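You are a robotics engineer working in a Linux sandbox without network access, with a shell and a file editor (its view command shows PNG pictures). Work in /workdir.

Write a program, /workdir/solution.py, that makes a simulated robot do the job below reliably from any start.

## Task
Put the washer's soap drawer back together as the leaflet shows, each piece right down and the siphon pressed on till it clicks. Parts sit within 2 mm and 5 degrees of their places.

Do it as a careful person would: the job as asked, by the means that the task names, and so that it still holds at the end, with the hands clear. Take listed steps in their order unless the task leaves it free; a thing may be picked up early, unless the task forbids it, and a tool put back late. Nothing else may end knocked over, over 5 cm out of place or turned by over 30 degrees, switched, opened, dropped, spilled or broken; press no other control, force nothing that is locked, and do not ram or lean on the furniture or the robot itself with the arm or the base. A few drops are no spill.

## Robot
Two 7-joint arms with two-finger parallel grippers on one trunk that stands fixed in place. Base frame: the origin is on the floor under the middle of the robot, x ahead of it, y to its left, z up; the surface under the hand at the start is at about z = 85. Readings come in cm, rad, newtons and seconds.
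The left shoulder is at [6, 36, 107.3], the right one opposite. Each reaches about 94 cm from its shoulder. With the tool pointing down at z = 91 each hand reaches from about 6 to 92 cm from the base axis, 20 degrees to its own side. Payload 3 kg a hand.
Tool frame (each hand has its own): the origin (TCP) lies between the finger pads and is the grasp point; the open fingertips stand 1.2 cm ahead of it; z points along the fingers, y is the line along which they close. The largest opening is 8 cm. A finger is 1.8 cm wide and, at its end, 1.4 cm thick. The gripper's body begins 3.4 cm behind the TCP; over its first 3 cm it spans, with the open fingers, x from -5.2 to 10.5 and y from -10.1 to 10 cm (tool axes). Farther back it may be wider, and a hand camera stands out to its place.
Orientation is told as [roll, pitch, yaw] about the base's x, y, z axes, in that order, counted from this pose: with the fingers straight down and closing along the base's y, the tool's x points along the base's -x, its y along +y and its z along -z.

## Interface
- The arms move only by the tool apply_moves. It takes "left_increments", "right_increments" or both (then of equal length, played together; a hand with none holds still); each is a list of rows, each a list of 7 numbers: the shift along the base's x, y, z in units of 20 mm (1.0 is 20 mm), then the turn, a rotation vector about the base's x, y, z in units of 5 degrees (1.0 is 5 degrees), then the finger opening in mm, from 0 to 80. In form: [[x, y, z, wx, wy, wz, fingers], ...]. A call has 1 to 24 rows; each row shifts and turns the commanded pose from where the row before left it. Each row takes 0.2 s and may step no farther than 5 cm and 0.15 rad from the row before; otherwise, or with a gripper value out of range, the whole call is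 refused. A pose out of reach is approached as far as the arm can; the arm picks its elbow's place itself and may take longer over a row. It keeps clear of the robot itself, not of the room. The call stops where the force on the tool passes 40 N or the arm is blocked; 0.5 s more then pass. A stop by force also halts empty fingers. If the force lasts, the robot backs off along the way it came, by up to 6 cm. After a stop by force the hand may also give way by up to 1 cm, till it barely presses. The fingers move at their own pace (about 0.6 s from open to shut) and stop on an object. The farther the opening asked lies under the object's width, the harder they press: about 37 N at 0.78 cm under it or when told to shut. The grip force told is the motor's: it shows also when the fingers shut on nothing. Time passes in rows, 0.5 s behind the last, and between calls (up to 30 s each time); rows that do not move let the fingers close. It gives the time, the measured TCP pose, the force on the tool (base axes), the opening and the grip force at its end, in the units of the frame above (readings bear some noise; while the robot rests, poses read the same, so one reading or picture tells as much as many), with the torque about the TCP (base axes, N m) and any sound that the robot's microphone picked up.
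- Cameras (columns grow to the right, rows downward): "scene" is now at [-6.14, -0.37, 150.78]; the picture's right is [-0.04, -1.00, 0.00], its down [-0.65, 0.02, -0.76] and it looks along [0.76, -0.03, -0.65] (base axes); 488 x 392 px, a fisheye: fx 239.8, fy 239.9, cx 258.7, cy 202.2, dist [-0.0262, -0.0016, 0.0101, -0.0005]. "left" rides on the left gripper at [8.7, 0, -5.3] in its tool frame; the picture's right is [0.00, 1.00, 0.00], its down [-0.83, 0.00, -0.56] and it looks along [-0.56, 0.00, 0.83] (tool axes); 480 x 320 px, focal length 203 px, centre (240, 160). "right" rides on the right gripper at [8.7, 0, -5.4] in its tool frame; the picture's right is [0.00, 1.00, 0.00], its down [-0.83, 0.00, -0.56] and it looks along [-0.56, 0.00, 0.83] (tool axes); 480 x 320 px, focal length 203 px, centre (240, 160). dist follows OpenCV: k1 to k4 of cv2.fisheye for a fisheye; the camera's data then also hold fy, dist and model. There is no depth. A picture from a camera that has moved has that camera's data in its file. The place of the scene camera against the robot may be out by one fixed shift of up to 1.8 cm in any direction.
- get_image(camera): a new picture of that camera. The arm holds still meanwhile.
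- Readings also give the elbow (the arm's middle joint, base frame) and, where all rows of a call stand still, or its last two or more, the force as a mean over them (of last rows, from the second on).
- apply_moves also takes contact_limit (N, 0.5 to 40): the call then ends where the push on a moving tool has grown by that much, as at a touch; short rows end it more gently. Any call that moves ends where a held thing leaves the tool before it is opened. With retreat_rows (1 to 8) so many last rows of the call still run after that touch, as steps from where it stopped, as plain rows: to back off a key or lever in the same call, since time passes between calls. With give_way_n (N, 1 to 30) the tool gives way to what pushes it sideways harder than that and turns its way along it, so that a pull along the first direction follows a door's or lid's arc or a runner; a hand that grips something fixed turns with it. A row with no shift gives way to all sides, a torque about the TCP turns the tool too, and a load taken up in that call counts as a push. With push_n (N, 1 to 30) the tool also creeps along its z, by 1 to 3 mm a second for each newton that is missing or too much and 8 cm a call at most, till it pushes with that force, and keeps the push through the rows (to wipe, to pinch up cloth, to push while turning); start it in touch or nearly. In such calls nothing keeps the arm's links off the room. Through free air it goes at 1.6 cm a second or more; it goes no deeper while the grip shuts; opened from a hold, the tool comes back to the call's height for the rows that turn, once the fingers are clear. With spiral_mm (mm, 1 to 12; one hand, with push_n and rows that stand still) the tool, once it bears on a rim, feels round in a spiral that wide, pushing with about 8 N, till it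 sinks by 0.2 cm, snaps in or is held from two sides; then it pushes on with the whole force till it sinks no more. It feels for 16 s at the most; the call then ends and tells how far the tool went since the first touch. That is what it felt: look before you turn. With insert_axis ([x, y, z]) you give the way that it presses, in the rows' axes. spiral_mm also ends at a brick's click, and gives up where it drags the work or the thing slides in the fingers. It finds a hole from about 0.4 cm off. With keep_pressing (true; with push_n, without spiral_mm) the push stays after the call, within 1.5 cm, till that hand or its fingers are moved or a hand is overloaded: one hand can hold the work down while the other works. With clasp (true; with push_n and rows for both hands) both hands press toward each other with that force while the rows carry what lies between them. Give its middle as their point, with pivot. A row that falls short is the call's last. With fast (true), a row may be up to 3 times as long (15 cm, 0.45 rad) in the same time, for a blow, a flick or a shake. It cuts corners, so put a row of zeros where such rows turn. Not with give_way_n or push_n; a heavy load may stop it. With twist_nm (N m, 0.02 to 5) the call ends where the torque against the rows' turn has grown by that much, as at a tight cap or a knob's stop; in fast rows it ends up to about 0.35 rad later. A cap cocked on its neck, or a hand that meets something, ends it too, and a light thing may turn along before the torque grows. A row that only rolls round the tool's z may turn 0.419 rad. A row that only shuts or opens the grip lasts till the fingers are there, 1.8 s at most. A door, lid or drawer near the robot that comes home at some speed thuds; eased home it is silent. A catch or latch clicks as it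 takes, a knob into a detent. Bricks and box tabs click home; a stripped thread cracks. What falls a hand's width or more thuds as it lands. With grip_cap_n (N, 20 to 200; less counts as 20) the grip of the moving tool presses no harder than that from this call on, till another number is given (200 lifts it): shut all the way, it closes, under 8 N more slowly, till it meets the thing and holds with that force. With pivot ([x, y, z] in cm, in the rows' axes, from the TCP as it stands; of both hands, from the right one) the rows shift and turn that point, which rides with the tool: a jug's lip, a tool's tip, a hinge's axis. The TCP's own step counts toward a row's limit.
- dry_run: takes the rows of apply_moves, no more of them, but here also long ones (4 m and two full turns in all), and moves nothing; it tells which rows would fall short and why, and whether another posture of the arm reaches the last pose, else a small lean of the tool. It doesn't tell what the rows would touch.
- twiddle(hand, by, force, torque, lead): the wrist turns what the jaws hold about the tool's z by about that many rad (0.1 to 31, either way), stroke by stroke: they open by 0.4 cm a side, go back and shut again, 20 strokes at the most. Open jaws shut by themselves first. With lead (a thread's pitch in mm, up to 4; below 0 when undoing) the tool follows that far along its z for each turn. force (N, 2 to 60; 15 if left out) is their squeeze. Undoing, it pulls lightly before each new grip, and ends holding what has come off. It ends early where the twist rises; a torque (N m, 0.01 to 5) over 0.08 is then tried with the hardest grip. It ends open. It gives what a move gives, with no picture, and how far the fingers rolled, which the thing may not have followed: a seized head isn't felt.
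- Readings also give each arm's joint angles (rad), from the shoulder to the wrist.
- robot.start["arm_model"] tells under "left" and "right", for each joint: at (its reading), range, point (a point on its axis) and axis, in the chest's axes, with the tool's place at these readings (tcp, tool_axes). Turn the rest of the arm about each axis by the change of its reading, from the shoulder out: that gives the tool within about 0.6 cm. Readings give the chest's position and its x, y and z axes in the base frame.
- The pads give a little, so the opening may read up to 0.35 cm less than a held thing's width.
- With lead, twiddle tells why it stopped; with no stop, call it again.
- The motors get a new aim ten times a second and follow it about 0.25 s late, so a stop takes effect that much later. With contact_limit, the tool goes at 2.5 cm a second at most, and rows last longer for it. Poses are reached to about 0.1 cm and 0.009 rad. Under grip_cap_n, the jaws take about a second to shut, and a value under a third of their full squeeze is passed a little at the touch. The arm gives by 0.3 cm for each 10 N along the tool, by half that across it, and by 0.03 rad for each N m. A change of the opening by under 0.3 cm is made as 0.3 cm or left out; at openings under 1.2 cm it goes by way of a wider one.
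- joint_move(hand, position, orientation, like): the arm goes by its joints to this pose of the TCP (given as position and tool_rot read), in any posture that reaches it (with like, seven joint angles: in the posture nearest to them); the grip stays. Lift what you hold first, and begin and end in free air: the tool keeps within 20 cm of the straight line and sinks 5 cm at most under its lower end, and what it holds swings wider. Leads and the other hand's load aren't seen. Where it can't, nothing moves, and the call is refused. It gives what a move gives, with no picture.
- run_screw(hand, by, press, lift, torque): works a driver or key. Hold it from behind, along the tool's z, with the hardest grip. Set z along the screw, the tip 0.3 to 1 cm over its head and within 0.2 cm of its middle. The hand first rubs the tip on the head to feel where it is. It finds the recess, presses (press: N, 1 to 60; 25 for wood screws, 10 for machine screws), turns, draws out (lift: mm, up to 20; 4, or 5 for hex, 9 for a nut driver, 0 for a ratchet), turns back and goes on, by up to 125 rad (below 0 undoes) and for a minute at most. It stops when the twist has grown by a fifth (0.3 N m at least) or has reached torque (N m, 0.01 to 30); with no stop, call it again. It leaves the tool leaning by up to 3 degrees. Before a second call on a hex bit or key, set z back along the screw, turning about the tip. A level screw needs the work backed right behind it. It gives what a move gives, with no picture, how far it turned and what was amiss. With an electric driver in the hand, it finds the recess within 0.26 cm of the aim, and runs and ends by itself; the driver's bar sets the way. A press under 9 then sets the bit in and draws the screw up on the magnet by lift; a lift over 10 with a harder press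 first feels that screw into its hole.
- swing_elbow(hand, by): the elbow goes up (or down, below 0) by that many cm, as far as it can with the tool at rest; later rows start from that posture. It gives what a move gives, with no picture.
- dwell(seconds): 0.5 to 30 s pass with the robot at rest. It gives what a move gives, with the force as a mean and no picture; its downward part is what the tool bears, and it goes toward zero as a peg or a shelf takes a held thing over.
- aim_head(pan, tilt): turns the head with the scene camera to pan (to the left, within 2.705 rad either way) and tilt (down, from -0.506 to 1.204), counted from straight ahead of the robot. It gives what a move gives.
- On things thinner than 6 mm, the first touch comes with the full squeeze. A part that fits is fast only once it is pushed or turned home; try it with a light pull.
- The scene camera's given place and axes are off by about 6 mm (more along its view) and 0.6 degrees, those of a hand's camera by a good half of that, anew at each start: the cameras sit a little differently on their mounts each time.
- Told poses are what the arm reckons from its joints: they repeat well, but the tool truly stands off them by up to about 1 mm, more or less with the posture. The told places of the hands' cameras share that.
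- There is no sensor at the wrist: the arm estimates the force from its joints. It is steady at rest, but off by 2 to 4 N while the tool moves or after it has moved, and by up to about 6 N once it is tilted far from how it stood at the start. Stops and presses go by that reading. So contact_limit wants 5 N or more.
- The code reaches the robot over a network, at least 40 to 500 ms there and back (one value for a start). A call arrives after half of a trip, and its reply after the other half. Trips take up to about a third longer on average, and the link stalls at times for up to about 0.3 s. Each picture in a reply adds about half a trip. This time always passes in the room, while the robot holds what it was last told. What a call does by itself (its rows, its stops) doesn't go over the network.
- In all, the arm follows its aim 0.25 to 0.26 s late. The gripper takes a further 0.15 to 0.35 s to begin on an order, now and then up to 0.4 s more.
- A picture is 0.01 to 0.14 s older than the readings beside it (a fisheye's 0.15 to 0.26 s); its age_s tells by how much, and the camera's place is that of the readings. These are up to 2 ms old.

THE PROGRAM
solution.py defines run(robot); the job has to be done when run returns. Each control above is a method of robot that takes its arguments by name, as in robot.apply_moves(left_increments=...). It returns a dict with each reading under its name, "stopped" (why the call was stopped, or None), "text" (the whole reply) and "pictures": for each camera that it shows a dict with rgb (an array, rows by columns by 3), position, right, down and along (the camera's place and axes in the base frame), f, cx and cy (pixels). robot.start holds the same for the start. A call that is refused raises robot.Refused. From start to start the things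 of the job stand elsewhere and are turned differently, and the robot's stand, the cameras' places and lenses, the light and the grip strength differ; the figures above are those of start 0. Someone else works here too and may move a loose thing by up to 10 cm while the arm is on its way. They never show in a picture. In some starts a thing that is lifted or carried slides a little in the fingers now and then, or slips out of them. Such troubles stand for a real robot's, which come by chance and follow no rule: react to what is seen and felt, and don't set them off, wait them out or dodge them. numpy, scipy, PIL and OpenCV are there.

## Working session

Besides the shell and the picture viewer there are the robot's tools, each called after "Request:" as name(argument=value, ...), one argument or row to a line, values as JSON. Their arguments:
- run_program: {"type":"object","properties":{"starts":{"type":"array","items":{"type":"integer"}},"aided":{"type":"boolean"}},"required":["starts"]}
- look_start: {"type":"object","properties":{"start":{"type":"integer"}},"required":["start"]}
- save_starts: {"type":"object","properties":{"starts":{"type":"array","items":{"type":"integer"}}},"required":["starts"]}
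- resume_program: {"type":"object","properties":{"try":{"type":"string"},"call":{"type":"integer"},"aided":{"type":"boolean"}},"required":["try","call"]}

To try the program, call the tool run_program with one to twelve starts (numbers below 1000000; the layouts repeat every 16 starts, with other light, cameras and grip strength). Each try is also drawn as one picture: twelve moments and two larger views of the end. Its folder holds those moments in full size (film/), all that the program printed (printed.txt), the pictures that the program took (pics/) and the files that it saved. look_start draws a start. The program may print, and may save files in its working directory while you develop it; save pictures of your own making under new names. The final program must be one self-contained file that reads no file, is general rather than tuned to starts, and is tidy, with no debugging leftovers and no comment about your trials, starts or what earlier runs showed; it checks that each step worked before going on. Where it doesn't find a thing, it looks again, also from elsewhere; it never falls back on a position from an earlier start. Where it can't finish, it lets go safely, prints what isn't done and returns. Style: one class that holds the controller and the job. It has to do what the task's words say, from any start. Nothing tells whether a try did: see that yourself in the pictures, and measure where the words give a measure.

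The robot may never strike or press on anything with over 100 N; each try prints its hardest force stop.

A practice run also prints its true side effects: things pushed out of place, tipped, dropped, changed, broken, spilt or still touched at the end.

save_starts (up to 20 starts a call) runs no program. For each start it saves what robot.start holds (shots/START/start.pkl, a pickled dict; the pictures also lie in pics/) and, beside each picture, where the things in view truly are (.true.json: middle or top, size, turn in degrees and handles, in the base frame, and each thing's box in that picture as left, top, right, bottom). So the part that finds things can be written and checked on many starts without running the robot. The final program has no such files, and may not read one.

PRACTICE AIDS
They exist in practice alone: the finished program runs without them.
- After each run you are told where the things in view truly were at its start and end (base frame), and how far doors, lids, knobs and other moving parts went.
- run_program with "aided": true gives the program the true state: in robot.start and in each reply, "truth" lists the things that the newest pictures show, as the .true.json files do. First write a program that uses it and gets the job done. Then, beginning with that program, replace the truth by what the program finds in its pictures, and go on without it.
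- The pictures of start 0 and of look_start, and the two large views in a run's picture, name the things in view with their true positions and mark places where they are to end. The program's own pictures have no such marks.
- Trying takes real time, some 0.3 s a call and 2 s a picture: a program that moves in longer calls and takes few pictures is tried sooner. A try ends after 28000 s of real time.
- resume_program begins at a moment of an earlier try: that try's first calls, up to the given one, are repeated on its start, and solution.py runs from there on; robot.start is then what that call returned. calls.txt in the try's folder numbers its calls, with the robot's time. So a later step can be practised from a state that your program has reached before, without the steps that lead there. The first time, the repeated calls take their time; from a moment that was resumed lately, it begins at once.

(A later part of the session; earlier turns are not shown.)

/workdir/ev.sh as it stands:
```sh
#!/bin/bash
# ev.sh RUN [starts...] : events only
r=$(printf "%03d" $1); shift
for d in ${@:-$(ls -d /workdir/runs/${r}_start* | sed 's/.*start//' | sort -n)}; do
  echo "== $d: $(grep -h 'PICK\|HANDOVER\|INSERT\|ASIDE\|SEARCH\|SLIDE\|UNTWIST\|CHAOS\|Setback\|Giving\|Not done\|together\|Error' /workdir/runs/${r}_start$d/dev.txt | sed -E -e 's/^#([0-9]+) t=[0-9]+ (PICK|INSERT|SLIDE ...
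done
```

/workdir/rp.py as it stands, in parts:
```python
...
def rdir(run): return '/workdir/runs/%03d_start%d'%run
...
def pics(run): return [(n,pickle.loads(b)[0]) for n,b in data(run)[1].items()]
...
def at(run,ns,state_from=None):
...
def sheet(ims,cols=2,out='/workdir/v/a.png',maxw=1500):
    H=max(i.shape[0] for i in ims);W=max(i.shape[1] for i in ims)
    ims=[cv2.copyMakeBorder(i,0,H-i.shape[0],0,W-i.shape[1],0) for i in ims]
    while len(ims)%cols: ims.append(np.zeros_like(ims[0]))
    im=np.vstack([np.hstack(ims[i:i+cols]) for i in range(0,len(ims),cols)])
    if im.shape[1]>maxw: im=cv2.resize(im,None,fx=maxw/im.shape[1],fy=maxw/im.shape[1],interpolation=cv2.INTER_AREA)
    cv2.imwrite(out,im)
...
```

Request:
run_program(
  starts=[10,22,28,33,35,36,39,41,43,46],
  aided=true,
)

```text
start 10: the program ran to its end; ended at 1144 s after 618 calls; force stops 0; side effects: none; picture: runs/016_start10/film.png
truly, at the start (base frame, cm): liquid gate middle [60.3, 21.5, 89.4], turned -90.0 degrees; drawer divider middle [68.8, 21.5, 89.4], turned -90.0 degrees; softener cover middle [57.0, -16.8, 87.3], turned -136.0 degrees; drawer front middle [62.6, 26.1, 89.6], turned 78.0 degrees; softener siphon middle [67.6, -16.4, 87.0], turned -171.0 degrees; laundry brush middle [61.0, 43.0, 87.1], turned -80.0 degrees; button press lever middle [89.3, -10.1, 114.2], turned to -0.0 degrees (shut 0.0, open 45.0); button blank middle [61.0, -43.0, 85.9], turned -90.0 degrees; belt buckle middle [65.5, -44.0, 85.7], turned -90.0 degrees; leaflet middle [81.7, 20.0, 99.7], turned -90.0 degrees; button blank middle [61.0, -47.0, 85.9], turned -90.0 degrees; button tray middle [63.0, -47.0, 86.2], turned -90.0 degrees; ultrasonic timer middle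 [85.7, -31.5, 89.6], turned to 0.0 degrees (shut 0.0, open 270.0); press ram middle [90.0, -7.0, 99.8], slid to -0.0 (shut 0.0, open 5.2); soap drawer shell middle [65.5, 4.8, 88.6], turned -90.0 degrees; laundry soap bar middle [61.0, 60.0, 86.7], turned -75.0 degrees
truly, at the end (base frame, cm): liquid gate middle [63.3, 1.2, 89.8], turned -90.0 degrees; drawer divider middle [68.6, 4.7, 89.8], turned -90.0 degrees; softener cover middle [68.6, -0.5, 91.7], turned -90.0 degrees; drawer front middle [65.6, 15.2, 89.8], turned -90.0 degrees; softener siphon middle [68.6, -2.4, 90.1], turned 174.0 degrees; laundry brush middle [61.0, 43.0, 87.1], turned -80.0 degrees; button blank middle [60.3, -46.6, 85.9], turned -83.0 degrees; laundry soap bar middle [61.0, 60.0, 86.7], turned -75.0 degrees; button blank middle [60.5, -50.5, 85.9], turned -89.0 degrees; belt buckle middle [64.9, -47.2, 85.7], turned -88.0 degrees; button tray middle [62.5, -51.5, 86.2], turned -85.0 degrees; button blank middle [60.8, -54.7, 85.9], turned -85.0 degrees; belt buckle middle [65.2, -53.0, 85.7], turned -88.0 degrees; plastic jug middle [63.0, 75.9, 91.3], turned 90.0 degrees; ink pad middle [61.5, -64.6, 85.8], turned -85.0 degrees; ultrasonic timer middle [85.7, -31.5, 89.6], turned to 0.0 degrees (shut 0.0, open 270.0)
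truly, parts that move: button press lever turns from 0 (shut) to 45 (open) degrees: -0 at the start, -0 to -0 on the way, -0 at the end; ultrasonic timer turns from 0 (shut) to 270 (open) degrees: 0 at the start, 0 to 0 on the way, 0 at the end; press ram slides from 0 (shut) to 52 (open) mm: -0 at the start, -0 to -0 on the way, -0 at the end; printer switch turns from 0 (shut) to 50 (open) degrees: -0 at the start, -0 to -0 on the way, -0 at the end; till key 3 slides from 0 (shut) to 3 (open) mm: -0 at the start, -0 to -0 on the way, -0 at the end; sealer arm turns from -28 (shut) to 0 (open) degrees: -28 at the start, -28 to -28 on the way, -28 at the end; laundry scale tare button slides from 0 (shut) to 2 (open) mm: -0 at the start, -0 to -0 on the way, -0 at the end; sealer heat dial turns from 0 (shut) to 240 (open) degrees: 0 at the start, 0 to 0 on the way, 0 at the end
[72] Setback: the gate has slipped out of the fingers.
[204] Setback: the front has slipped out of the fingers.
[275] Setback: the siphon has slipped out of the fingers.
[618] The drawer is back together.
[618] cpu 124 calls 618 pictures 101

start 22: the program ran to its end; ended at 1352 s after 685 calls; force stops 0; side effects: none; picture: runs/016_start22/film.png
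truly, at the start (base frame, cm): liquid gate middle [65.3, 11.5, 89.4], turned -90.0 degrees; drawer divider middle [73.8, 11.5, 89.4], turned -90.0 degrees; softener cover middle [68.2, -31.3, 87.3], turned -23.0 degrees; drawer front middle [75.7, 21.7, 89.6], turned 170.0 degrees; softener siphon middle [85.5, -17.4, 85.9], turned -129.0 degrees; laundry brush middle [66.0, 33.0, 87.1], turned -80.0 degrees; leaflet middle [86.7, 10.0, 99.7], turned -90.0 degrees; laundry soap bar middle [66.0, 50.0, 86.7], turned -75.0 degrees; soap drawer shell middle [70.5, -5.2, 88.6], turned -90.0 degrees; drawer kit board middle [70.5, -4.0, 86.2], turned -90.0 degrees; button blank middle [66.0, -53.0, 85.9], turned -90.0 degrees
truly, at the end (base frame, cm): liquid gate middle [68.3, -7.3, 89.8], turned -90.0 degrees; drawer divider middle [50.4, 18.1, 88.3], turned -89.0 degrees; softener cover middle [68.2, -31.3, 87.3], turned -23.0 degrees; drawer front middle [75.8, 21.7, 89.6], turned 170.0 degrees; laundry brush middle [66.0, 33.0, 87.1], turned -80.0 degrees; button blank middle [66.0, -53.0, 85.9], turned -90.0 degrees; laundry soap bar middle [66.0, 50.0, 86.7], turned -75.0 degrees; button blank middle [66.0, -57.0, 85.9], turned -90.0 degrees; button tray middle [68.0, -57.0, 86.2], turned -90.0 degrees; button blank middle [66.0, -61.0, 85.9], turned -90.0 degrees; belt buckle middle [70.5, -54.0, 85.7], turned -90.0 degrees; belt buckle middle [70.5, -60.0, 85.7], turned -90.0 degrees; ink pad middle [66.5, -73.0, 85.8], turned -90.0 degrees; plastic jug middle [68.0, 65.9, 91.3], turned 90.0 degrees; laundry scale tare button middle [83.7, 54.6, 88.1], slid to -0.0 (shut 0.0, open 0.2)
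truly, parts that move: press ram slides from 0 (shut) to 52 (open) mm: -0 at the start, -0 to -0 on the way, -0 at the end; button press lever turns from 0 (shut) to 45 (open) degrees: -0 at the start, -0 to -0 on the way, -0 at the end; ultrasonic timer turns from 0 (shut) to 270 (open) degrees: 0 at the start, 0 to 0 on the way, 0 at the end; sealer arm turns from -28 (shut) to 0 (open) degrees: -28 at the start, -28 to -28 on the way, -28 at the end; printer switch turns from 0 (shut) to 50 (open) degrees: -0 at the start, -0 to -0 on the way, -0 at the end; print key slides from 0 (shut) to 3 (open) mm: -0 at the start, -0 to -0 on the way, -0 at the end; laundry scale tare button slides from 0 (shut) to 2 (open) mm: -0 at the start, -0 to -0 on the way, -0 at the end; till drawer slides from 0 (shut) to 140 (open) mm: 0 at the start, 0 to 0 on the way, 0 at the end
[116] Setback: the divider has slipped out of the fingers.
[143] Setback: the fingers missed the divider.
[211] Setback: the divider is not to be made out between the fingers.
[362] Setback: there is no way to take the divider.
[683] Giving up: the divider is not to be found.
[685] Not done: divider, siphon, cover, front.
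[685] cpu 168 calls 685 pictures 161

start 28: the program ran to its end; ended at 643 s after 337 calls; force stops 0; side effects: sd gate on the floor; picture: runs/016_start28/film.png
truly, at the start (base frame, cm): liquid gate middle [60.3, 11.5, 89.4], turned -90.0 degrees; drawer divider middle [68.8, 11.5, 89.4], turned -90.0 degrees; softener cover middle [62.3, -30.1, 87.3], turned 41.0 degrees; drawer front middle [65.4, 8.4, 89.6], turned -94.0 degrees; softener siphon middle [71.5, -18.6, 87.0], turned -130.0 degrees; laundry brush middle [61.0, 33.0, 87.1], turned -80.0 degrees; leaflet middle [81.7, 10.0, 99.7], turned -90.0 degrees; print key middle [91.0, 37.0, 95.7], slid to -0.0 (shut 0.0, open 0.3); soap drawer shell middle [65.5, -5.2, 88.6], turned -90.0 degrees; laundry soap bar middle [61.0, 50.0, 86.7], turned -75.0 degrees; button press lever middle [89.3, -20.1, 114.2], turned to -0.0 degrees (shut 0.0, open 45.0); drawer kit board middle [65.5, -4.0, 86.2], turned -90.0 degrees
truly, at the end (base frame, cm): drawer divider middle [68.8, 11.5, 89.4], turned -90.0 degrees; softener cover middle [62.3, -30.1, 87.3], turned 41.0 degrees; drawer front middle [65.4, 8.4, 89.6], turned -94.0 degrees; softener siphon middle [71.4, -18.5, 87.0], turned 145.0 degrees; laundry brush middle [61.0, 33.0, 87.1], turned -80.0 degrees; button blank middle [61.0, -53.0, 85.9], turned -90.0 degrees; button blank middle [61.0, -57.0, 85.9], turned -90.0 degrees; laundry soap bar middle [61.0, 50.0, 86.7], turned -75.0 degrees; button tray middle [63.0, -57.0, 86.2], turned -90.0 degrees; button blank middle [61.0, -61.0, 85.9], turned -90.0 degrees; belt buckle middle [65.5, -54.0, 85.7], turned -90.0 degrees; belt buckle middle [65.5, -60.0, 85.7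], turned -90.0 degrees; ink pad middle [61.5, -73.0, 85.8], turned -90.0 degrees; plastic jug middle [63.0, 65.9, 91.3], turned 90.0 degrees; ultrasonic timer middle [85.7, -41.5, 89.6], turned to 0.0 degrees (shut 0.0, open 270.0); paid stamp middle [61.0, -83.0, 88.9], turned -90.0 degrees
truly, parts that move: print key slides from 0 (shut) to 3 (open) mm: -0 at the start, -0 to -0 on the way, -0 at the end; button press lever turns from 0 (shut) to 45 (open) degrees: -0 at the start, -0 to -0 on the way, -0 at the end; ultrasonic timer turns from 0 (shut) to 270 (open) degrees: 0 at the start, 0 to 0 on the way, 0 at the end; press ram slides from 0 (shut) to 52 (open) mm: -0 at the start, -0 to -0 on the way, -0 at the end; sealer arm turns from -28 (shut) to 0 (open) degrees: -28 at the start, -28 to -28 on the way, -28 at the end; sealer heat dial turns from 0 (shut) to 240 (open) degrees: 0 at the start, 0 to 0 on the way, 0 at the end; till drawer slides from 0 (shut) to 140 (open) mm: 0 at the start, 0 to 0 on the way, 0 at the end
[133] Setback: the gate has slipped out of the fingers.
[335] Giving up: the gate is not to be found.
[337] Not done: gate, divider, siphon, cover, front.
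[337] cpu 93 calls 337 pictures 81

start 33: the program ran to its end; ended at 491 s after 271 calls; force stops 1, the hardest at 40 N; side effects: none; picture: runs/016_start33/film.png
truly, at the start (base frame, cm): liquid gate middle [75.3, 21.5, 89.4], turned -90.0 degrees; drawer divider middle [83.8, 21.5, 89.4], turned -90.0 degrees; softener cover middle [75.2, -11.9, 87.3], turned -46.0 degrees; drawer front middle [81.3, 28.7, 89.6], turned -49.0 degrees; softener siphon middle [81.5, -20.8, 87.0], turned 6.0 degrees; soap drawer shell middle [80.5, 4.8, 88.6], turned -90.0 degrees; drawer kit board middle [80.5, 6.0, 86.2], turned -90.0 degrees; button blank middle [76.0, -43.0, 85.9], turned -90.0 degrees; press ram middle [105.0, -7.0, 99.8], slid to -0.0 (shut 0.0, open 5.2); belt buckle middle [80.5, -44.0, 85.7], turned -90.0 degrees; button blank middle [76.0, -47.0, 85.9], turned -90.0 degrees; laundry brush middle [76.0, 43.0, 87.1], turned -80.0 degrees; button tray middle [78.0, -47.0, 86.2], turned -90.0 degrees; ultrasonic timer middle [100.7, -31.5, 89.6], turned to 0.0 degrees (shut 0.0, open 270.0)
truly, at the end (base frame, cm): liquid gate middle [78.1, 1.3, 89.8], turned -90.0 degrees; drawer divider middle [87.2, 19.7, 87.0], turned -51.0 degrees; softener cover middle [75.2, -11.9, 87.3], turned -46.0 degrees; drawer front middle [81.3, 28.7, 89.6], turned -49.0 degrees; softener siphon middle [81.5, -20.6, 87.0], turned 91.0 degrees; laundry brush middle [76.0, 43.0, 87.1], turned -80.0 degrees; button blank middle [76.0, -43.0, 85.9], turned -90.0 degrees; button blank middle [76.0, -47.0, 85.9], turned -90.0 degrees; laundry soap bar middle [76.0, 60.0, 86.7], turned -75.0 degrees; button blank middle [76.0, -51.0, 85.9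], turned -90.0 degrees; button tray middle [78.0, -47.0, 86.2], turned -90.0 degrees; belt buckle middle [80.5, -44.0, 85.7], turned -90.0 degrees; belt buckle middle [80.5, -50.0, 85.7], turned -90.0 degrees; ink pad middle [76.5, -63.0, 85.8], turned -90.0 degrees; plastic jug middle [78.0, 75.9, 91.3], turned 90.0 degrees
truly, parts that move: press ram slides from 0 (shut) to 52 (open) mm: -0 at the start, -0 to -0 on the way, -0 at the end; ultrasonic timer turns from 0 (shut) to 270 (open) degrees: 0 at the start, 0 to 0 on the way, 0 at the end; button press lever turns from 0 (shut) to 45 (open) degrees: -0 at the start, -0 to -0 on the way, -0 at the end; sealer arm turns from -28 (shut) to 0 (open) degrees: -28 at the start, -28 to -28 on the way, -28 at the end; printer switch turns from 0 (shut) to 50 (open) degrees: -0 at the start, -0 to -0 on the way, -0 at the end
[76] Setback: the gate has slipped out of the fingers.
[102] Setback: the fingers missed the gate.
[227] Setback: the divider has slipped out of the fingers.
[242] Setback: there is no way to take the divider.
[269] Giving up: there is no way to take the divider.
[271] Not done: divider, siphon, cover, front.
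[271] cpu 69 calls 271 pictures 51

start 35: the program ran to its end; ended at 794 s after 359 calls; force stops 0; side effects: none; picture: runs/016_start35/film.png
truly, at the start (base frame, cm): liquid gate middle [65.3, 11.5, 89.4], turned -90.0 degrees; drawer divider middle [73.8, 11.5, 89.4], turned -90.0 degrees; softener cover middle [63.3, -31.2, 87.4], turned 46.0 degrees; drawer front middle [62.3, 20.7, 89.6], turned -68.0 degrees; softener siphon middle [87.3, -27.5, 85.9], turned -11.0 degrees; laundry brush middle [66.0, 33.0, 87.1], turned -80.0 degrees; soap drawer shell middle [70.5, -5.2, 88.6], turned -90.0 degrees; drawer kit board middle [70.5, -4.0, 86.2], turned -90.0 degrees; leaflet middle [86.7, 10.0, 99.7], turned -90.0 degrees
truly, at the end (base frame, cm): liquid gate middle [68.1, -8.7, 89.8], turned -90.0 degrees; drawer divider middle [50.5, 18.1, 88.3], turned -150.0 degrees; softener cover middle [63.3, -31.2, 87.4], turned 46.0 degrees; drawer front middle [62.3, 20.7, 89.6], turned -68.0 degrees; softener siphon middle [87.3, -27.5, 85.9], turned -11.0 degrees; laundry brush middle [66.0, 33.0, 87.1], turned -80.0 degrees; button blank middle [66.0, -53.0, 85.9], turned -90.0 degrees; button blank middle [66.0, -57.0, 85.9], turned -90.0 degrees; laundry soap bar middle [66.0, 50.0, 86.7], turned -75.0 degrees; button tray middle [68.0, -57.0, 86.2], turned -90.0 degrees; button blank middle [66.0, -61.0, 85.9], turned -90.0 degrees; belt buckle middle [70.5, -54.0, 85.7], turned -90.0 degrees; belt buckle middle [70.5, -60.0, 85.7], turned -90.0 degrees; ink pad middle [66.5, -73.0, 85.8], turned -90.0 degrees; plastic jug middle [68.0, 65.9, 91.3], turned 90.0 degrees; paid stamp middle [66.0, -83.0, 88.9], turned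 -90.0 degrees
truly, parts that move: press ram slides from 0 (shut) to 52 (open) mm: -0 at the start, -0 to -0 on the way, -0 at the end; button press lever turns from 0 (shut) to 45 (open) degrees: -0 at the start, -0 to -0 on the way, -0 at the end; ultrasonic timer turns from 0 (shut) to 270 (open) degrees: 0 at the start, 0 to 0 on the way, 0 at the end; sealer arm turns from -28 (shut) to 0 (open) degrees: -28 at the start, -28 to -28 on the way, -28 at the end; printer switch turns from 0 (shut) to 50 (open) degrees: -0 at the start, -0 to -0 on the way, -0 at the end; print key slides from 0 (shut) to 3 (open) mm: -0 at the start, -0 to -0 on the way, -0 at the end; till drawer slides from 0 (shut) to 140 (open) mm: 0 at the start, 0 to 0 on the way, 0 at the end; till key 3 slides from 0 (shut) to 3 (open) mm: -0 at the start, -0 to -0 on the way, -0 at the end
[119] Setback: the divider is not to be made out between the fingers.
[357] Giving up: the divider is not to be found.
[359] Not done: divider, siphon, cover, front.
[359] cpu 86 calls 359 pictures 83

start 36: the program ran to its end; ended at 1360 s after 709 calls; force stops 0; side effects: none; picture: runs/016_start36/film.png
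truly, at the start (base frame, cm): liquid gate middle [60.3, 6.5, 89.4], turned -90.0 degrees; drawer divider middle [68.8, 6.5, 89.4], turned -90.0 degrees; softener cover middle [64.7, -35.1, 87.3], turned -104.0 degrees; drawer front middle [54.7, 10.0, 89.4], turned -86.0 degrees; softener siphon middle [73.6, -24.4, 87.0], turned 134.0 degrees; laundry brush middle [61.0, 28.0, 87.1], turned -80.0 degrees; soap drawer shell middle [65.5, -10.2, 88.6], turned -90.0 degrees; leaflet middle [81.7, 5.0, 99.7], turned -90.0 degrees; drawer kit board middle [65.5, -9.0, 86.2], turned -90.0 degrees; print key middle [91.0, 32.0, 95.7], slid to -0.0 (shut 0.0, open 0.3); laundry soap bar middle [61.0, 45.0, 86.7], turned -75.0 degrees; printer switch middle [91.3, 38.0, 96.5], turned to -0.0 degrees (shut 0.0, open 50.0); button press lever middle [89.3, -25.1, 114.2], turned to -0.0 degrees (shut 0.0, open 45.0); laundry scale tare button middle [78.7, 49.6, 88.1], slid to -0.0 (shut 0.0, open 0.2); press ram middle [90.0, -22.0, 99.8], slid to -0.0 (shut 0.0, open 5.2)
truly, at the end (base frame, cm): liquid gate middle [63.1, -13.8, 89.8], turned 90.0 degrees; drawer divider middle [45.4, -31.0, 88.3], turned -90.0 degrees; softener cover middle [64.7, -35.1, 87.3], turned -104.0 degrees; drawer front middle [54.7, 10.0, 89.4], turned -86.0 degrees; softener siphon middle [73.6, -24.4, 87.0], turned 134.0 degrees; laundry brush middle [61.0, 28.0, 87.1], turned -80.0 degrees; button blank middle [61.0, -58.0, 85.9], turned -90.0 degrees; laundry soap bar middle [61.0, 45.0, 86.7], turned -75.0 degrees; button blank middle [61.0, -62.0, 85.9], turned -90.0 degrees; button tray middle [63.0, -62.0, 86.2], turned -90.0 degrees; button blank middle [61.0, -66.0, 85.9],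 turned -90.0 degrees; belt buckle middle [65.5, -59.0, 85.7], turned -90.0 degrees; belt buckle middle [65.5, -65.0, 85.7], turned -90.0 degrees; ink pad middle [61.5, -78.0, 85.8], turned -90.0 degrees; plastic jug middle [63.0, 60.9, 91.3], turned 90.0 degrees; ultrasonic timer middle [85.7, -46.5, 89.6], turned to 0.0 degrees (shut 0.0, open 270.0)
truly, parts that move: print key slides from 0 (shut) to 3 (open) mm: -0 at the start, -0 to -0 on the way, -0 at the end; printer switch turns from 0 (shut) to 50 (open) degrees: -0 at the start, -0 to -0 on the way, -0 at the end; button press lever turns from 0 (shut) to 45 (open) degrees: -0 at the start, -0 to -0 on the way, -0 at the end; laundry scale tare button slides from 0 (shut) to 2 (open) mm: -0 at the start, -0 to -0 on the way, -0 at the end; press ram slides from 0 (shut) to 52 (open) mm: -0 at the start, -0 to -0 on the way, -0 at the end; ultrasonic timer turns from 0 (shut) to 270 (open) degrees: 0 at the start, 0 to 0 on the way, 0 at the end; sealer arm turns from -28 (shut) to 0 (open) degrees: -28 at the start, -28 to -28 on the way, -28 at the end; till drawer slides from 0 (shut) to 140 (open) mm: 0 at the start, 0 to 0 on the way, 0 at the end
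[73] Setback: the gate has slipped out of the fingers.
[92] Setback: not where it was: divider.
[171] Setback: the divider is not to be made out between the fingers.
[250] Setback: the divider has slipped out of the fingers.
[707] Giving up: the divider is not to be found.
[709] Not done: divider, siphon, cover, front.
[709] cpu 157 calls 709 pictures 164

start 39: the program ran to its end; ended at 759 s after 361 calls; force stops 0; side effects: none; picture: runs/016_start39/film.png
truly, at the start (base frame, cm): liquid gate middle [65.3, 16.5, 89.4], turned -90.0 degrees; drawer divider middle [73.8, 16.5, 89.4], turned -90.0 degrees; softener cover middle [72.5, -20.5, 87.3], turned 12.0 degrees; drawer front middle [64.1, 23.8, 89.6], turned 124.0 degrees; softener siphon middle [82.1, -19.3, 86.4], turned 116.0 degrees; laundry brush middle [66.0, 38.0, 87.1], turned -80.0 degrees; button press lever middle [94.3, -15.1, 114.2], turned to -0.0 degrees (shut 0.0, open 45.0); leaflet middle [86.7, 15.0, 99.7], turned -90.0 degrees; soap drawer shell middle [70.5, -0.2, 88.6], turned -90.0 degrees; button blank middle [66.0, -48.0, 85.9], turned -90.0 degrees
truly, at the end (base frame, cm): liquid gate middle [68.1, -3.7, 89.8], turned -90.0 degrees; softener cover middle [72.5, -20.5, 87.3], turned 12.0 degrees; drawer front middle [64.1, 23.8, 89.6], turned 124.0 degrees; laundry brush middle [66.0, 38.0, 87.1], turned -80.0 degrees; button blank middle [66.0, -48.0, 85.9], turned -90.0 degrees; laundry soap bar middle [66.0, 55.0, 86.7], turned -75.0 degrees; button blank middle [66.0, -52.0, 85.9], turned -90.0 degrees; button tray middle [68.0, -52.0, 86.2], turned -90.0 degrees; button blank middle [66.0, -56.0, 85.9], turned -90.0 degrees; belt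 buckle middle [70.5, -49.0, 85.7], turned -90.0 degrees; belt buckle middle [70.5, -55.0, 85.7], turned -90.0 degrees; ink pad middle [66.5, -68.0, 85.8], turned -90.0 degrees; plastic jug middle [68.0, 70.9, 91.3], turned 90.0 degrees
truly, parts that move: button press lever turns from 0 (shut) to 45 (open) degrees: -0 at the start, -0 to -0 on the way, -0 at the end; press ram slides from 0 (shut) to 52 (open) mm: -0 at the start, -0 to -0 on the way, -0 at the end; ultrasonic timer turns from 0 (shut) to 270 (open) degrees: 0 at the start, 0 to 0 on the way, 0 at the end; sealer arm turns from -28 (shut) to 0 (open) degrees: -28 at the start, -28 to -28 on the way, -28 at the end; printer switch turns from 0 (shut) to 50 (open) degrees: -0 at the start, -0 to -0 on the way, -0 at the end; print key slides from 0 (shut) to 3 (open) mm: -0 at the start, -0 to -0 on the way, -0 at the end; laundry scale tare button slides from 0 (shut) to 2 (open) mm: -0 at the start, -0 to -0 on the way, -0 at the end; till drawer slides from 0 (shut) to 140 (open) mm: 0 at the start, 0 to 0 on the way, 0 at the end
[117] Setback: the divider is not to be made out between the fingers.
[142] Setback: the divider has slipped out of the fingers.
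[359] Giving up: the divider is not to be found.
[361] Not done: divider, siphon, cover, front.
[361] cpu 86 calls 361 pictures 83

start 41: the program ran to its end; ended at 1449 s after 752 calls; force stops 0; side effects: none; picture: runs/016_start41/film.png
truly, at the start (base frame, cm): liquid gate middle [65.3, 16.5, 89.4], turned -90.0 degrees; drawer divider middle [73.8, 16.5, 89.4], turned -90.0 degrees; softener cover middle [80.6, -19.7, 87.2], turned 154.0 degrees; drawer front middle [66.5, 25.4, 89.6], turned -88.0 degrees; softener siphon middle [61.4, -20.3, 87.0], turned 110.0 degrees; laundry brush middle [66.0, 38.0, 87.1], turned -80.0 degrees; soap drawer shell middle [70.5, -0.2, 88.6], turned -90.0 degrees; drawer kit board middle [70.5, 1.0, 86.2], turned -90.0 degrees; leaflet middle [86.7, 15.0, 99.7], turned -90.0 degrees
truly, at the end (base frame, cm): liquid gate middle [68.2, -3.8, 89.8], turned -89.0 degrees; drawer divider middle [73.5, -0.3, 89.8], turned -90.0 degrees; softener cover middle [73.5, -5.4, 91.7], turned -89.0 degrees; drawer front middle [70.4, 10.2, 89.8], turned -89.0 degrees; softener siphon middle [73.6, -7.5, 90.1], turned 50.0 degrees; laundry brush middle [66.0, 38.0, 87.1], turned -80.0 degrees; button blank middle [66.0, -48.0, 85.9], turned -90.0 degrees; button blank middle [66.0, -52.0, 85.9], turned -90.0 degrees; button blank middle [66.0, -56.0, 85.9], turned -90.0 degrees; button tray middle [68.0, -52.0, 86.2], turned -90.0 degrees; laundry soap bar middle [66.0, 55.0, 86.7], turned -75.0 degrees; belt buckle middle [70.5, -49.0, 85.7], turned -90.0 degrees; belt buckle middle [70.5, -55.0, 85.7], turned -90.0 degrees; ink pad middle [66.5, -68.0, 85.8], turned -90.0 degrees; plastic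 jug middle [68.0, 70.9, 91.3], turned 90.0 degrees; paid stamp middle [66.0, -78.0, 88.9], turned -90.0 degrees
truly, parts that move: press ram slides from 0 (shut) to 52 (open) mm: -0 at the start, -0 to -0 on the way, -0 at the end; button press lever turns from 0 (shut) to 45 (open) degrees: -0 at the start, -0 to -0 on the way, -0 at the end; ultrasonic timer turns from 0 (shut) to 270 (open) degrees: 0 at the start, 0 to 0 on the way, 0 at the end; sealer arm turns from -28 (shut) to 0 (open) degrees: -28 at the start, -28 to -28 on the way, -28 at the end; till drawer slides from 0 (shut) to 140 (open) mm: 0 at the start, 0 to 0 on the way, 0 at the end; print key slides from 0 (shut) to 3 (open) mm: -0 at the start, -0 to -0 on the way, -0 at the end; printer switch turns from 0 (shut) to 50 (open) degrees: -0 at the start, -0 to -0 on the way, -0 at the end; laundry scale tare button slides from 0 (shut) to 2 (open) mm: -0 at the start, -0 to -0 on the way, -0 at the end
[165] Setback: there is no way to take the divider.
[282] Setback: not where it was: divider.
[403] Setback: the divider has slipped out of the fingers.
[479] Setback: the siphon has slipped out of the fingers.
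[617] Setback: the cover is not to be made out between the fingers.
[752] The drawer is back together.
[752] cpu 175 calls 752 pictures 145

start 43: the program ran to its end; ended at 544 s after 293 calls; force stops 0; side effects: none; picture: runs/016_start43/film.png
truly, at the start (base frame, cm): liquid gate middle [55.3, 16.5, 89.4], turned -90.0 degrees; drawer divider middle [63.8, 16.5, 89.4], turned -90.0 degrees; softener cover middle [54.7, -17.4, 87.3], turned 178.0 degrees; drawer front middle [60.7, 21.8, 89.6], turned -72.0 degrees; softener siphon middle [61.7, -25.1, 87.0], turned -149.0 degrees; button press lever middle [84.3, -15.1, 114.2], turned to -0.0 degrees (shut 0.0, open 45.0); press ram middle [85.0, -12.0, 99.8], slid to -0.0 (shut 0.0, open 5.2); leaflet middle [76.7, 15.0, 99.7], turned -90.0 degrees; soap drawer shell middle [60.5, -0.2, 88.6], turned -90.0 degrees; laundry brush middle [56.0, 38.0, 87.1], turned -80.0 degrees; drawer kit board middle [60.5, 1.0, 86.2], turned -90.0 degrees; ultrasonic timer middle [80.7, -36.5, 89.6], turned to 0.0 degrees (shut 0.0, open 270.0); button blank middle [56.0, -48.0, 85.9], turned -90.0 degrees; belt buckle middle [60.5, -49.0, 85.7], turned -90.0 degrees; button blank middle [56.0, -52.0, 85.9], turned -90.0 degrees; button tray middle [58.0, -52.0, 86.2], turned -90.0 degrees
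truly, at the end (base frame, cm): liquid gate middle [58.1, -3.7, 89.8], turned -90.0 degrees; drawer divider middle [63.5, -0.2, 89.8], turned -90.0 degrees; softener cover middle [64.6, -4.8, 91.7], turned -65.0 degrees; drawer front middle [60.7, 21.8, 89.6], turned -72.0 degrees; softener siphon middle [63.4, -7.4, 90.1], turned -152.0 degrees; laundry brush middle [56.0, 38.0, 87.1], turned -80.0 degrees; button blank middle [56.0, -48.0, 85.9], turned -90.0 degrees; laundry soap bar middle [56.0, 55.0, 86.7], turned -75.0 degrees; button blank middle [56.0, -52.0, 85.9], turned -90.0 degrees; button tray middle [58.0, -52.0, 86.2], turned -90.0 degrees; button blank middle [56.0, -56.0, 85.9], turned -90.0 degrees; belt buckle middle [60.5, -49.0, 85.7], turned -90.0 degrees; belt buckle middle [60.5, -55.0, 85.7], turned -90.0 degrees; ink pad middle [56.5, -68.0, 85.8], turned -90.0 degrees; plastic jug middle [58.0, 70.9, 91.3], turned 90.0 degrees; ultrasonic timer middle [80.7, -36.5, 89.6], turned to 0.0 degrees (shut 0.0, open 270.0)
truly, parts that move: button press lever turns from 0 (shut) to 45 (open) degrees: -0 at the start, -0 to -0 on the way, -0 at the end; press ram slides from 0 (shut) to 52 (open) mm: -0 at the start, -0 to -0 on the way, -0 at the end; ultrasonic timer turns from 0 (shut) to 270 (open) degrees: 0 at the start, 0 to 0 on the way, 0 at the end; sealer arm turns from -28 (shut) to 0 (open) degrees: -28 at the start, -28 to -28 on the way, -28 at the end; till key 1 slides from 0 (shut) to 3 (open) mm: -0 at the start, -0 to -0 on the way, -0 at the end
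[243] Setback: the cover has slipped out of the fingers.
[263] Setback: there is no way to take the cover.
[291] Giving up: there is no way to take the cover.
[293] Not done: cover, front.
[293] cpu 64 calls 293 pictures 47

start 46: the program ran to its end; ended at 992 s after 493 calls; force stops 1, the hardest at 40 N; side effects: none; picture: runs/016_start46/film.png
truly, at the start (base frame, cm): liquid gate middle [65.3, 11.5, 89.4], turned -90.0 degrees; drawer divider middle [73.8, 11.5, 89.4], turned -90.0 degrees; softener cover middle [62.9, -24.4, 87.3], turned -111.0 degrees; drawer front middle [63.7, 18.2, 89.6], turned 115.0 degrees; softener siphon middle [79.3, -26.2, 87.0], turned 3.0 degrees; soap drawer shell middle [70.5, -5.2, 88.6], turned -90.0 degrees; button press lever middle [94.3, -20.1, 114.2], turned to -0.0 degrees (shut 0.0, open 45.0); drawer kit board middle [70.5, -4.0, 86.2], turned -90.0 degrees; press ram middle [95.0, -17.0, 99.8], slid to -0.0 (shut 0.0, open 5.2); button blank middle [66.0, -53.0, 85.9], turned -90.0 degrees; ultrasonic timer middle [90.7, -41.5, 89.6], turned to 0.0 degrees (shut 0.0, open 270.0); belt buckle middle [70.5, -54.0, 85.7], turned -90.0 degrees; laundry brush middle [66.0, 33.0, 87.1], turned -80.0 degrees; leaflet middle [86.7, 10.0, 99.7], turned -90.0 degrees; button blank middle [66.0, -57.0, 85.9], turned -90.0 degrees; button tray middle [68.0, -57.0, 86.2], turned -90.0 degrees
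truly, at the end (base frame, cm): liquid gate middle [68.2, -8.8, 89.8], turned -90.0 degrees; drawer divider middle [73.6, -5.3, 89.8], turned -90.0 degrees; softener cover middle [73.5, -10.4, 91.7], turned -90.0 degrees; drawer front middle [70.6, 5.2, 89.8], turned -90.0 degrees; softener siphon middle [73.6, -12.5, 90.1], turned 151.0 degrees; laundry brush middle [66.0, 33.0, 87.1], turned -80.0 degrees; button blank middle [66.0, -53.0, 85.9], turned -90.0 degrees; laundry soap bar middle [66.0, 50.0, 86.7], turned -75.0 degrees; button blank middle [66.0, -57.0, 85.9], turned -90.0 degrees; button tray middle [68.0, -57.0, 86.2], turned -90.0 degrees; button blank middle [66.0, -61.0, 85.9], turned -90.0 degrees; belt buckle middle [70.5, -54.0, 85.7], turned -90.0 degrees; belt buckle middle [70.5, -60.0, 85.7], turned -90.0 degrees; ink pad middle [66.5, -73.0, 85.8], turned -90.0 degrees; plastic jug middle [68.0, 65.9, 91.3], turned 90.0 degrees
truly, parts that move: button press lever turns from 0 (shut) to 45 (open) degrees: -0 at the start, -0 to -0 on the way, -0 at the end; press ram slides from 0 (shut) to 52 (open) mm: -0 at the start, -0 to -0 on the way, -0 at the end; ultrasonic timer turns from 0 (shut) to 270 (open) degrees: 0 at the start, 0 to 0 on the way, 0 at the end; sealer arm turns from -28 (shut) to 0 (open) degrees: -28 at the start, -28 to -28 on the way, -28 at the end; printer switch turns from 0 (shut) to 50 (open) degrees: -0 at the start, -0 to -0 on the way, -0 at the end; till key 2 slides from 0 (shut) to 3 (open) mm: -0 at the start, -0 to -0 on the way, -0 at the end; till key 3 slides from 0 (shut) to 3 (open) mm: -0 at the start, -0 to -0 on the way, -0 at the end; till key 6 slides from 0 (shut) to 3 (open) mm: -0 at the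 start, -0 to -0 on the way, -0 at the end
[74] Setback: the gate has slipped out of the fingers.
[231] Setback: not where it was: siphon.
[350] Setback: the cover has slipped out of the fingers.
[493] The drawer is back together.
[493] cpu 81 calls 493 pictures 73
```

```bash
cd /workdir; W=520 ./ev.sh 16
```

```text
== 10: 53Pgat-l 66Igat-l 69DROP-gat [-9.45 11.73 11.84] (gate slip) 72SEARCH 87Pgat-l 98HO (gate slip) 111SEARCH 128Pgat-r 139HO 158Igat-l 187Pfro-l 199ASIDE 201DROP-fro [-12.9 21.18 12.01] (front slip) 204SEARCH 219Pdiv-l 230Idiv-l 256Psip-r 272HO (siphon slip) 275SEARCH 329Psip-r 340ASIDE 346SEARCH 363Psip-r 375HO (siphon slip) 378SEARCH 392Psip-r 404HO 422Isip-l 463Pcov-r 477Icov-r 511Pfro-l 524HO (front slip) 527SEARCH 543Pfro-r 556HO 575UNTWIST 581UNTWIST 586Ifro-l DONE 
== 22: 54Pgat-l 68Igat-l 98Pdiv-l 110Idiv-l 113DROP-div [ 3.25 13.48 11.74] (divider slip) 116SEARCH 131Pdiv-l (fingers missed the divider) 143SEARCH 191Pdiv-l 204Idiv-l (divider is not to be made out between the fingers) 211Idiv-l (divider is not to be made out between the fingers) 221Idiv-l (divider is not to be made out between the fingers) 231ASIDE 241SEARCH (there is no way to take the divider) 362SEARCH (there is no way to take the divider) 470SEARCH Giving up: the divider is not to be found. Not done: divider, siph
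== 28: 54SEARCH 84Pgat-l 97HO 119UNTWIST 126Igat-r 130DROP-gat [-14.64 -21.89 14.24] (gate slip) 133SEARCH Giving up: the gate is not to be found. Not done: gate, divider, siphon, cover, front. 
== 33: 60Pgat-l 73Igat-l (gate slip) 76SEARCH 90Pgat-l (fingers missed the gate) 102SEARCH 118Pgat-l 129ASIDE 136SEARCH 151Pgat-l 162HO 180Igat-r 212Pdiv-l 225Idiv-l (divider slip) 227SEARCH (there is no way to take the divider) 242SEARCH (there is no way to take the divider) 256SEARCH Giving up: there is no way to take the divider. Not done: divider, siphon, cover, front. 
== 35: 54Pgat-l 68Igat-l 99Pdiv-l 111Idiv-l (divider is not to be made out between the fingers) 119Idiv-l (divider is not to be made out between the fingers) 129Idiv-l (divider is not to be made out between the fingers) 139ASIDE 149SEARCH Giving up: the divider is not to be found. Not done: divider, siphon, cover, front. 
== 36: 54Pgat-l 68Igat-l 70DROP-gat [-6.27 15.45 11.86] (gate slip) 73SEARCH 88Pgat-l (not where it was: divider) 92SEARCH 106Pgat-l 119Igat-l 151Pdiv-l 163Idiv-l (divider is not to be made out between the fingers) 171Idiv-l (divider is not to be made out between the fingers) 187Idiv-l (divider is not to be made out between the fingers) 197ASIDE 206SEARCH 233Pdiv-l 244HO 247DROP-div [-17.77 6.93 10.77] (divider slip) 250SEARCH 277Pdiv-l 288HO 306UNTWIST 311Idiv-r (divider is not to be made out between the fingers) 323Idiv
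== 39: 53Pgat-l 66Igat-l 97Pdiv-l 109Idiv-l (divider is not to be made out between the fingers) 117Idiv-l (divider is not to be made out between the fingers) 127Idiv-l (divider is not to be made out between the fingers) 137ASIDE (divider slip) 142SEARCH Giving up: the divider is not to be found. Not done: divider, siphon, cover, front. 
== 41: 54SEARCH 85SEARCH 121Pgat-l 133Igat-l (there is no way to take the divider) 165SEARCH 239UNTWIST 245Pfro-l 256ASIDE 262SEARCH 278Pdiv-l (not where it was: divider) 282SEARCH 383Pdiv-l 397Idiv-l 400DROP-div [ 3.29 14.8 11.81] (divider slip) 403SEARCH 418Pdiv-l 430Idiv-l 459Psip-r 474HO 476DROP-sip [-20.04 2.39 11.45] (siphon slip) 479SEARCH 494Psip-r 509HO 528Isip-l 566SLIDE-cov-r 577UNTWIST 581SEARCH 596Pcov-r 607HO (cover is not to be made out between the fingers) 617HO (cover is not to be made out between the fin
== 43: 53Pgat-l 66Igat-l 83UNTWIST 99Pdiv-l 113UNTWIST 118Idiv-l 147Psip-r 163HO 183Isip-l 221Pcov-r 235Icov-r 240DROP-cov [ 0.75 -6.3 10.73] (cover slip) 243UNTWIST 246SEARCH (there is no way to take the cover) 263SEARCH (there is no way to take the cover) 277SEARCH Giving up: there is no way to take the cover. Not done: cover, front. 
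== 46: 54Pgat-l 68Igat-l 71DROP-gat [-9.36 -2.91 11.85] (gate slip) 74SEARCH 88Pgat-r 99ASIDE 106SEARCH 121Pgat-l 134HO 153Igat-r 182Pdiv-l 196Idiv-l 223Psip-r (not where it was: siphon) 231UNTWIST 237SEARCH 252Psip-r 264HO 283UNTWIST 289Isip-l 329Pcov-r 343Icov-r 347DROP-cov [-3.81 -6.41 11.97] (cover slip) 350SEARCH 365Pcov-l 378ASIDE 385SEARCH 401Pcov-l 413Icov-l 443Pfro-l 454Ifro-l DONE 
```

```bash
cd /workdir; cat > t6.py <<'EOF'
from rp import *
import re
ims=[]
for s in (35,39,22,36):
    run=(16,s); txt=open(rdir(run)+'/dev.txt').read()
    m=[int(x) for x in re.findall(r'#(\d+) t=\d+ INSERT divider',txt)][0]
    ns=[n for n,c in pics(run) if n>m]
    j,views=at(run,ns[:2]+ns[4:6])
    print(s,j.gain)
    for v in views:
        im=v.picture['rgb'][...,::-1].copy(); m=v.match['grey'][...,None]*.6
        ims.append(np.uint8(im*(1-m)+m*np.array([255,0,255]))[::-1,::-1])
sheet(ims,cols=4,maxw=1900)
EOF
python3 t6.py
```

```text
35 {'left': array([0.93, 0.92, 0.88], dtype=float32), 'right': array([0.9 , 0.94, 0.93], dtype=float32)}
39 {'left': array([0.98, 0.96, 0.95], dtype=float32), 'right': array([1.  , 1.01, 1.02], dtype=float32)}
22 {'left': array([0.83, 0.83, 0.81], dtype=float32), 'right': array([0.87, 0.9 , 0.94], dtype=float32)}
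36 {'left': array([0.93, 0.95, 0.96], dtype=float32), 'right': array([0.87, 0.89, 0.9 ], dtype=float32)}
```

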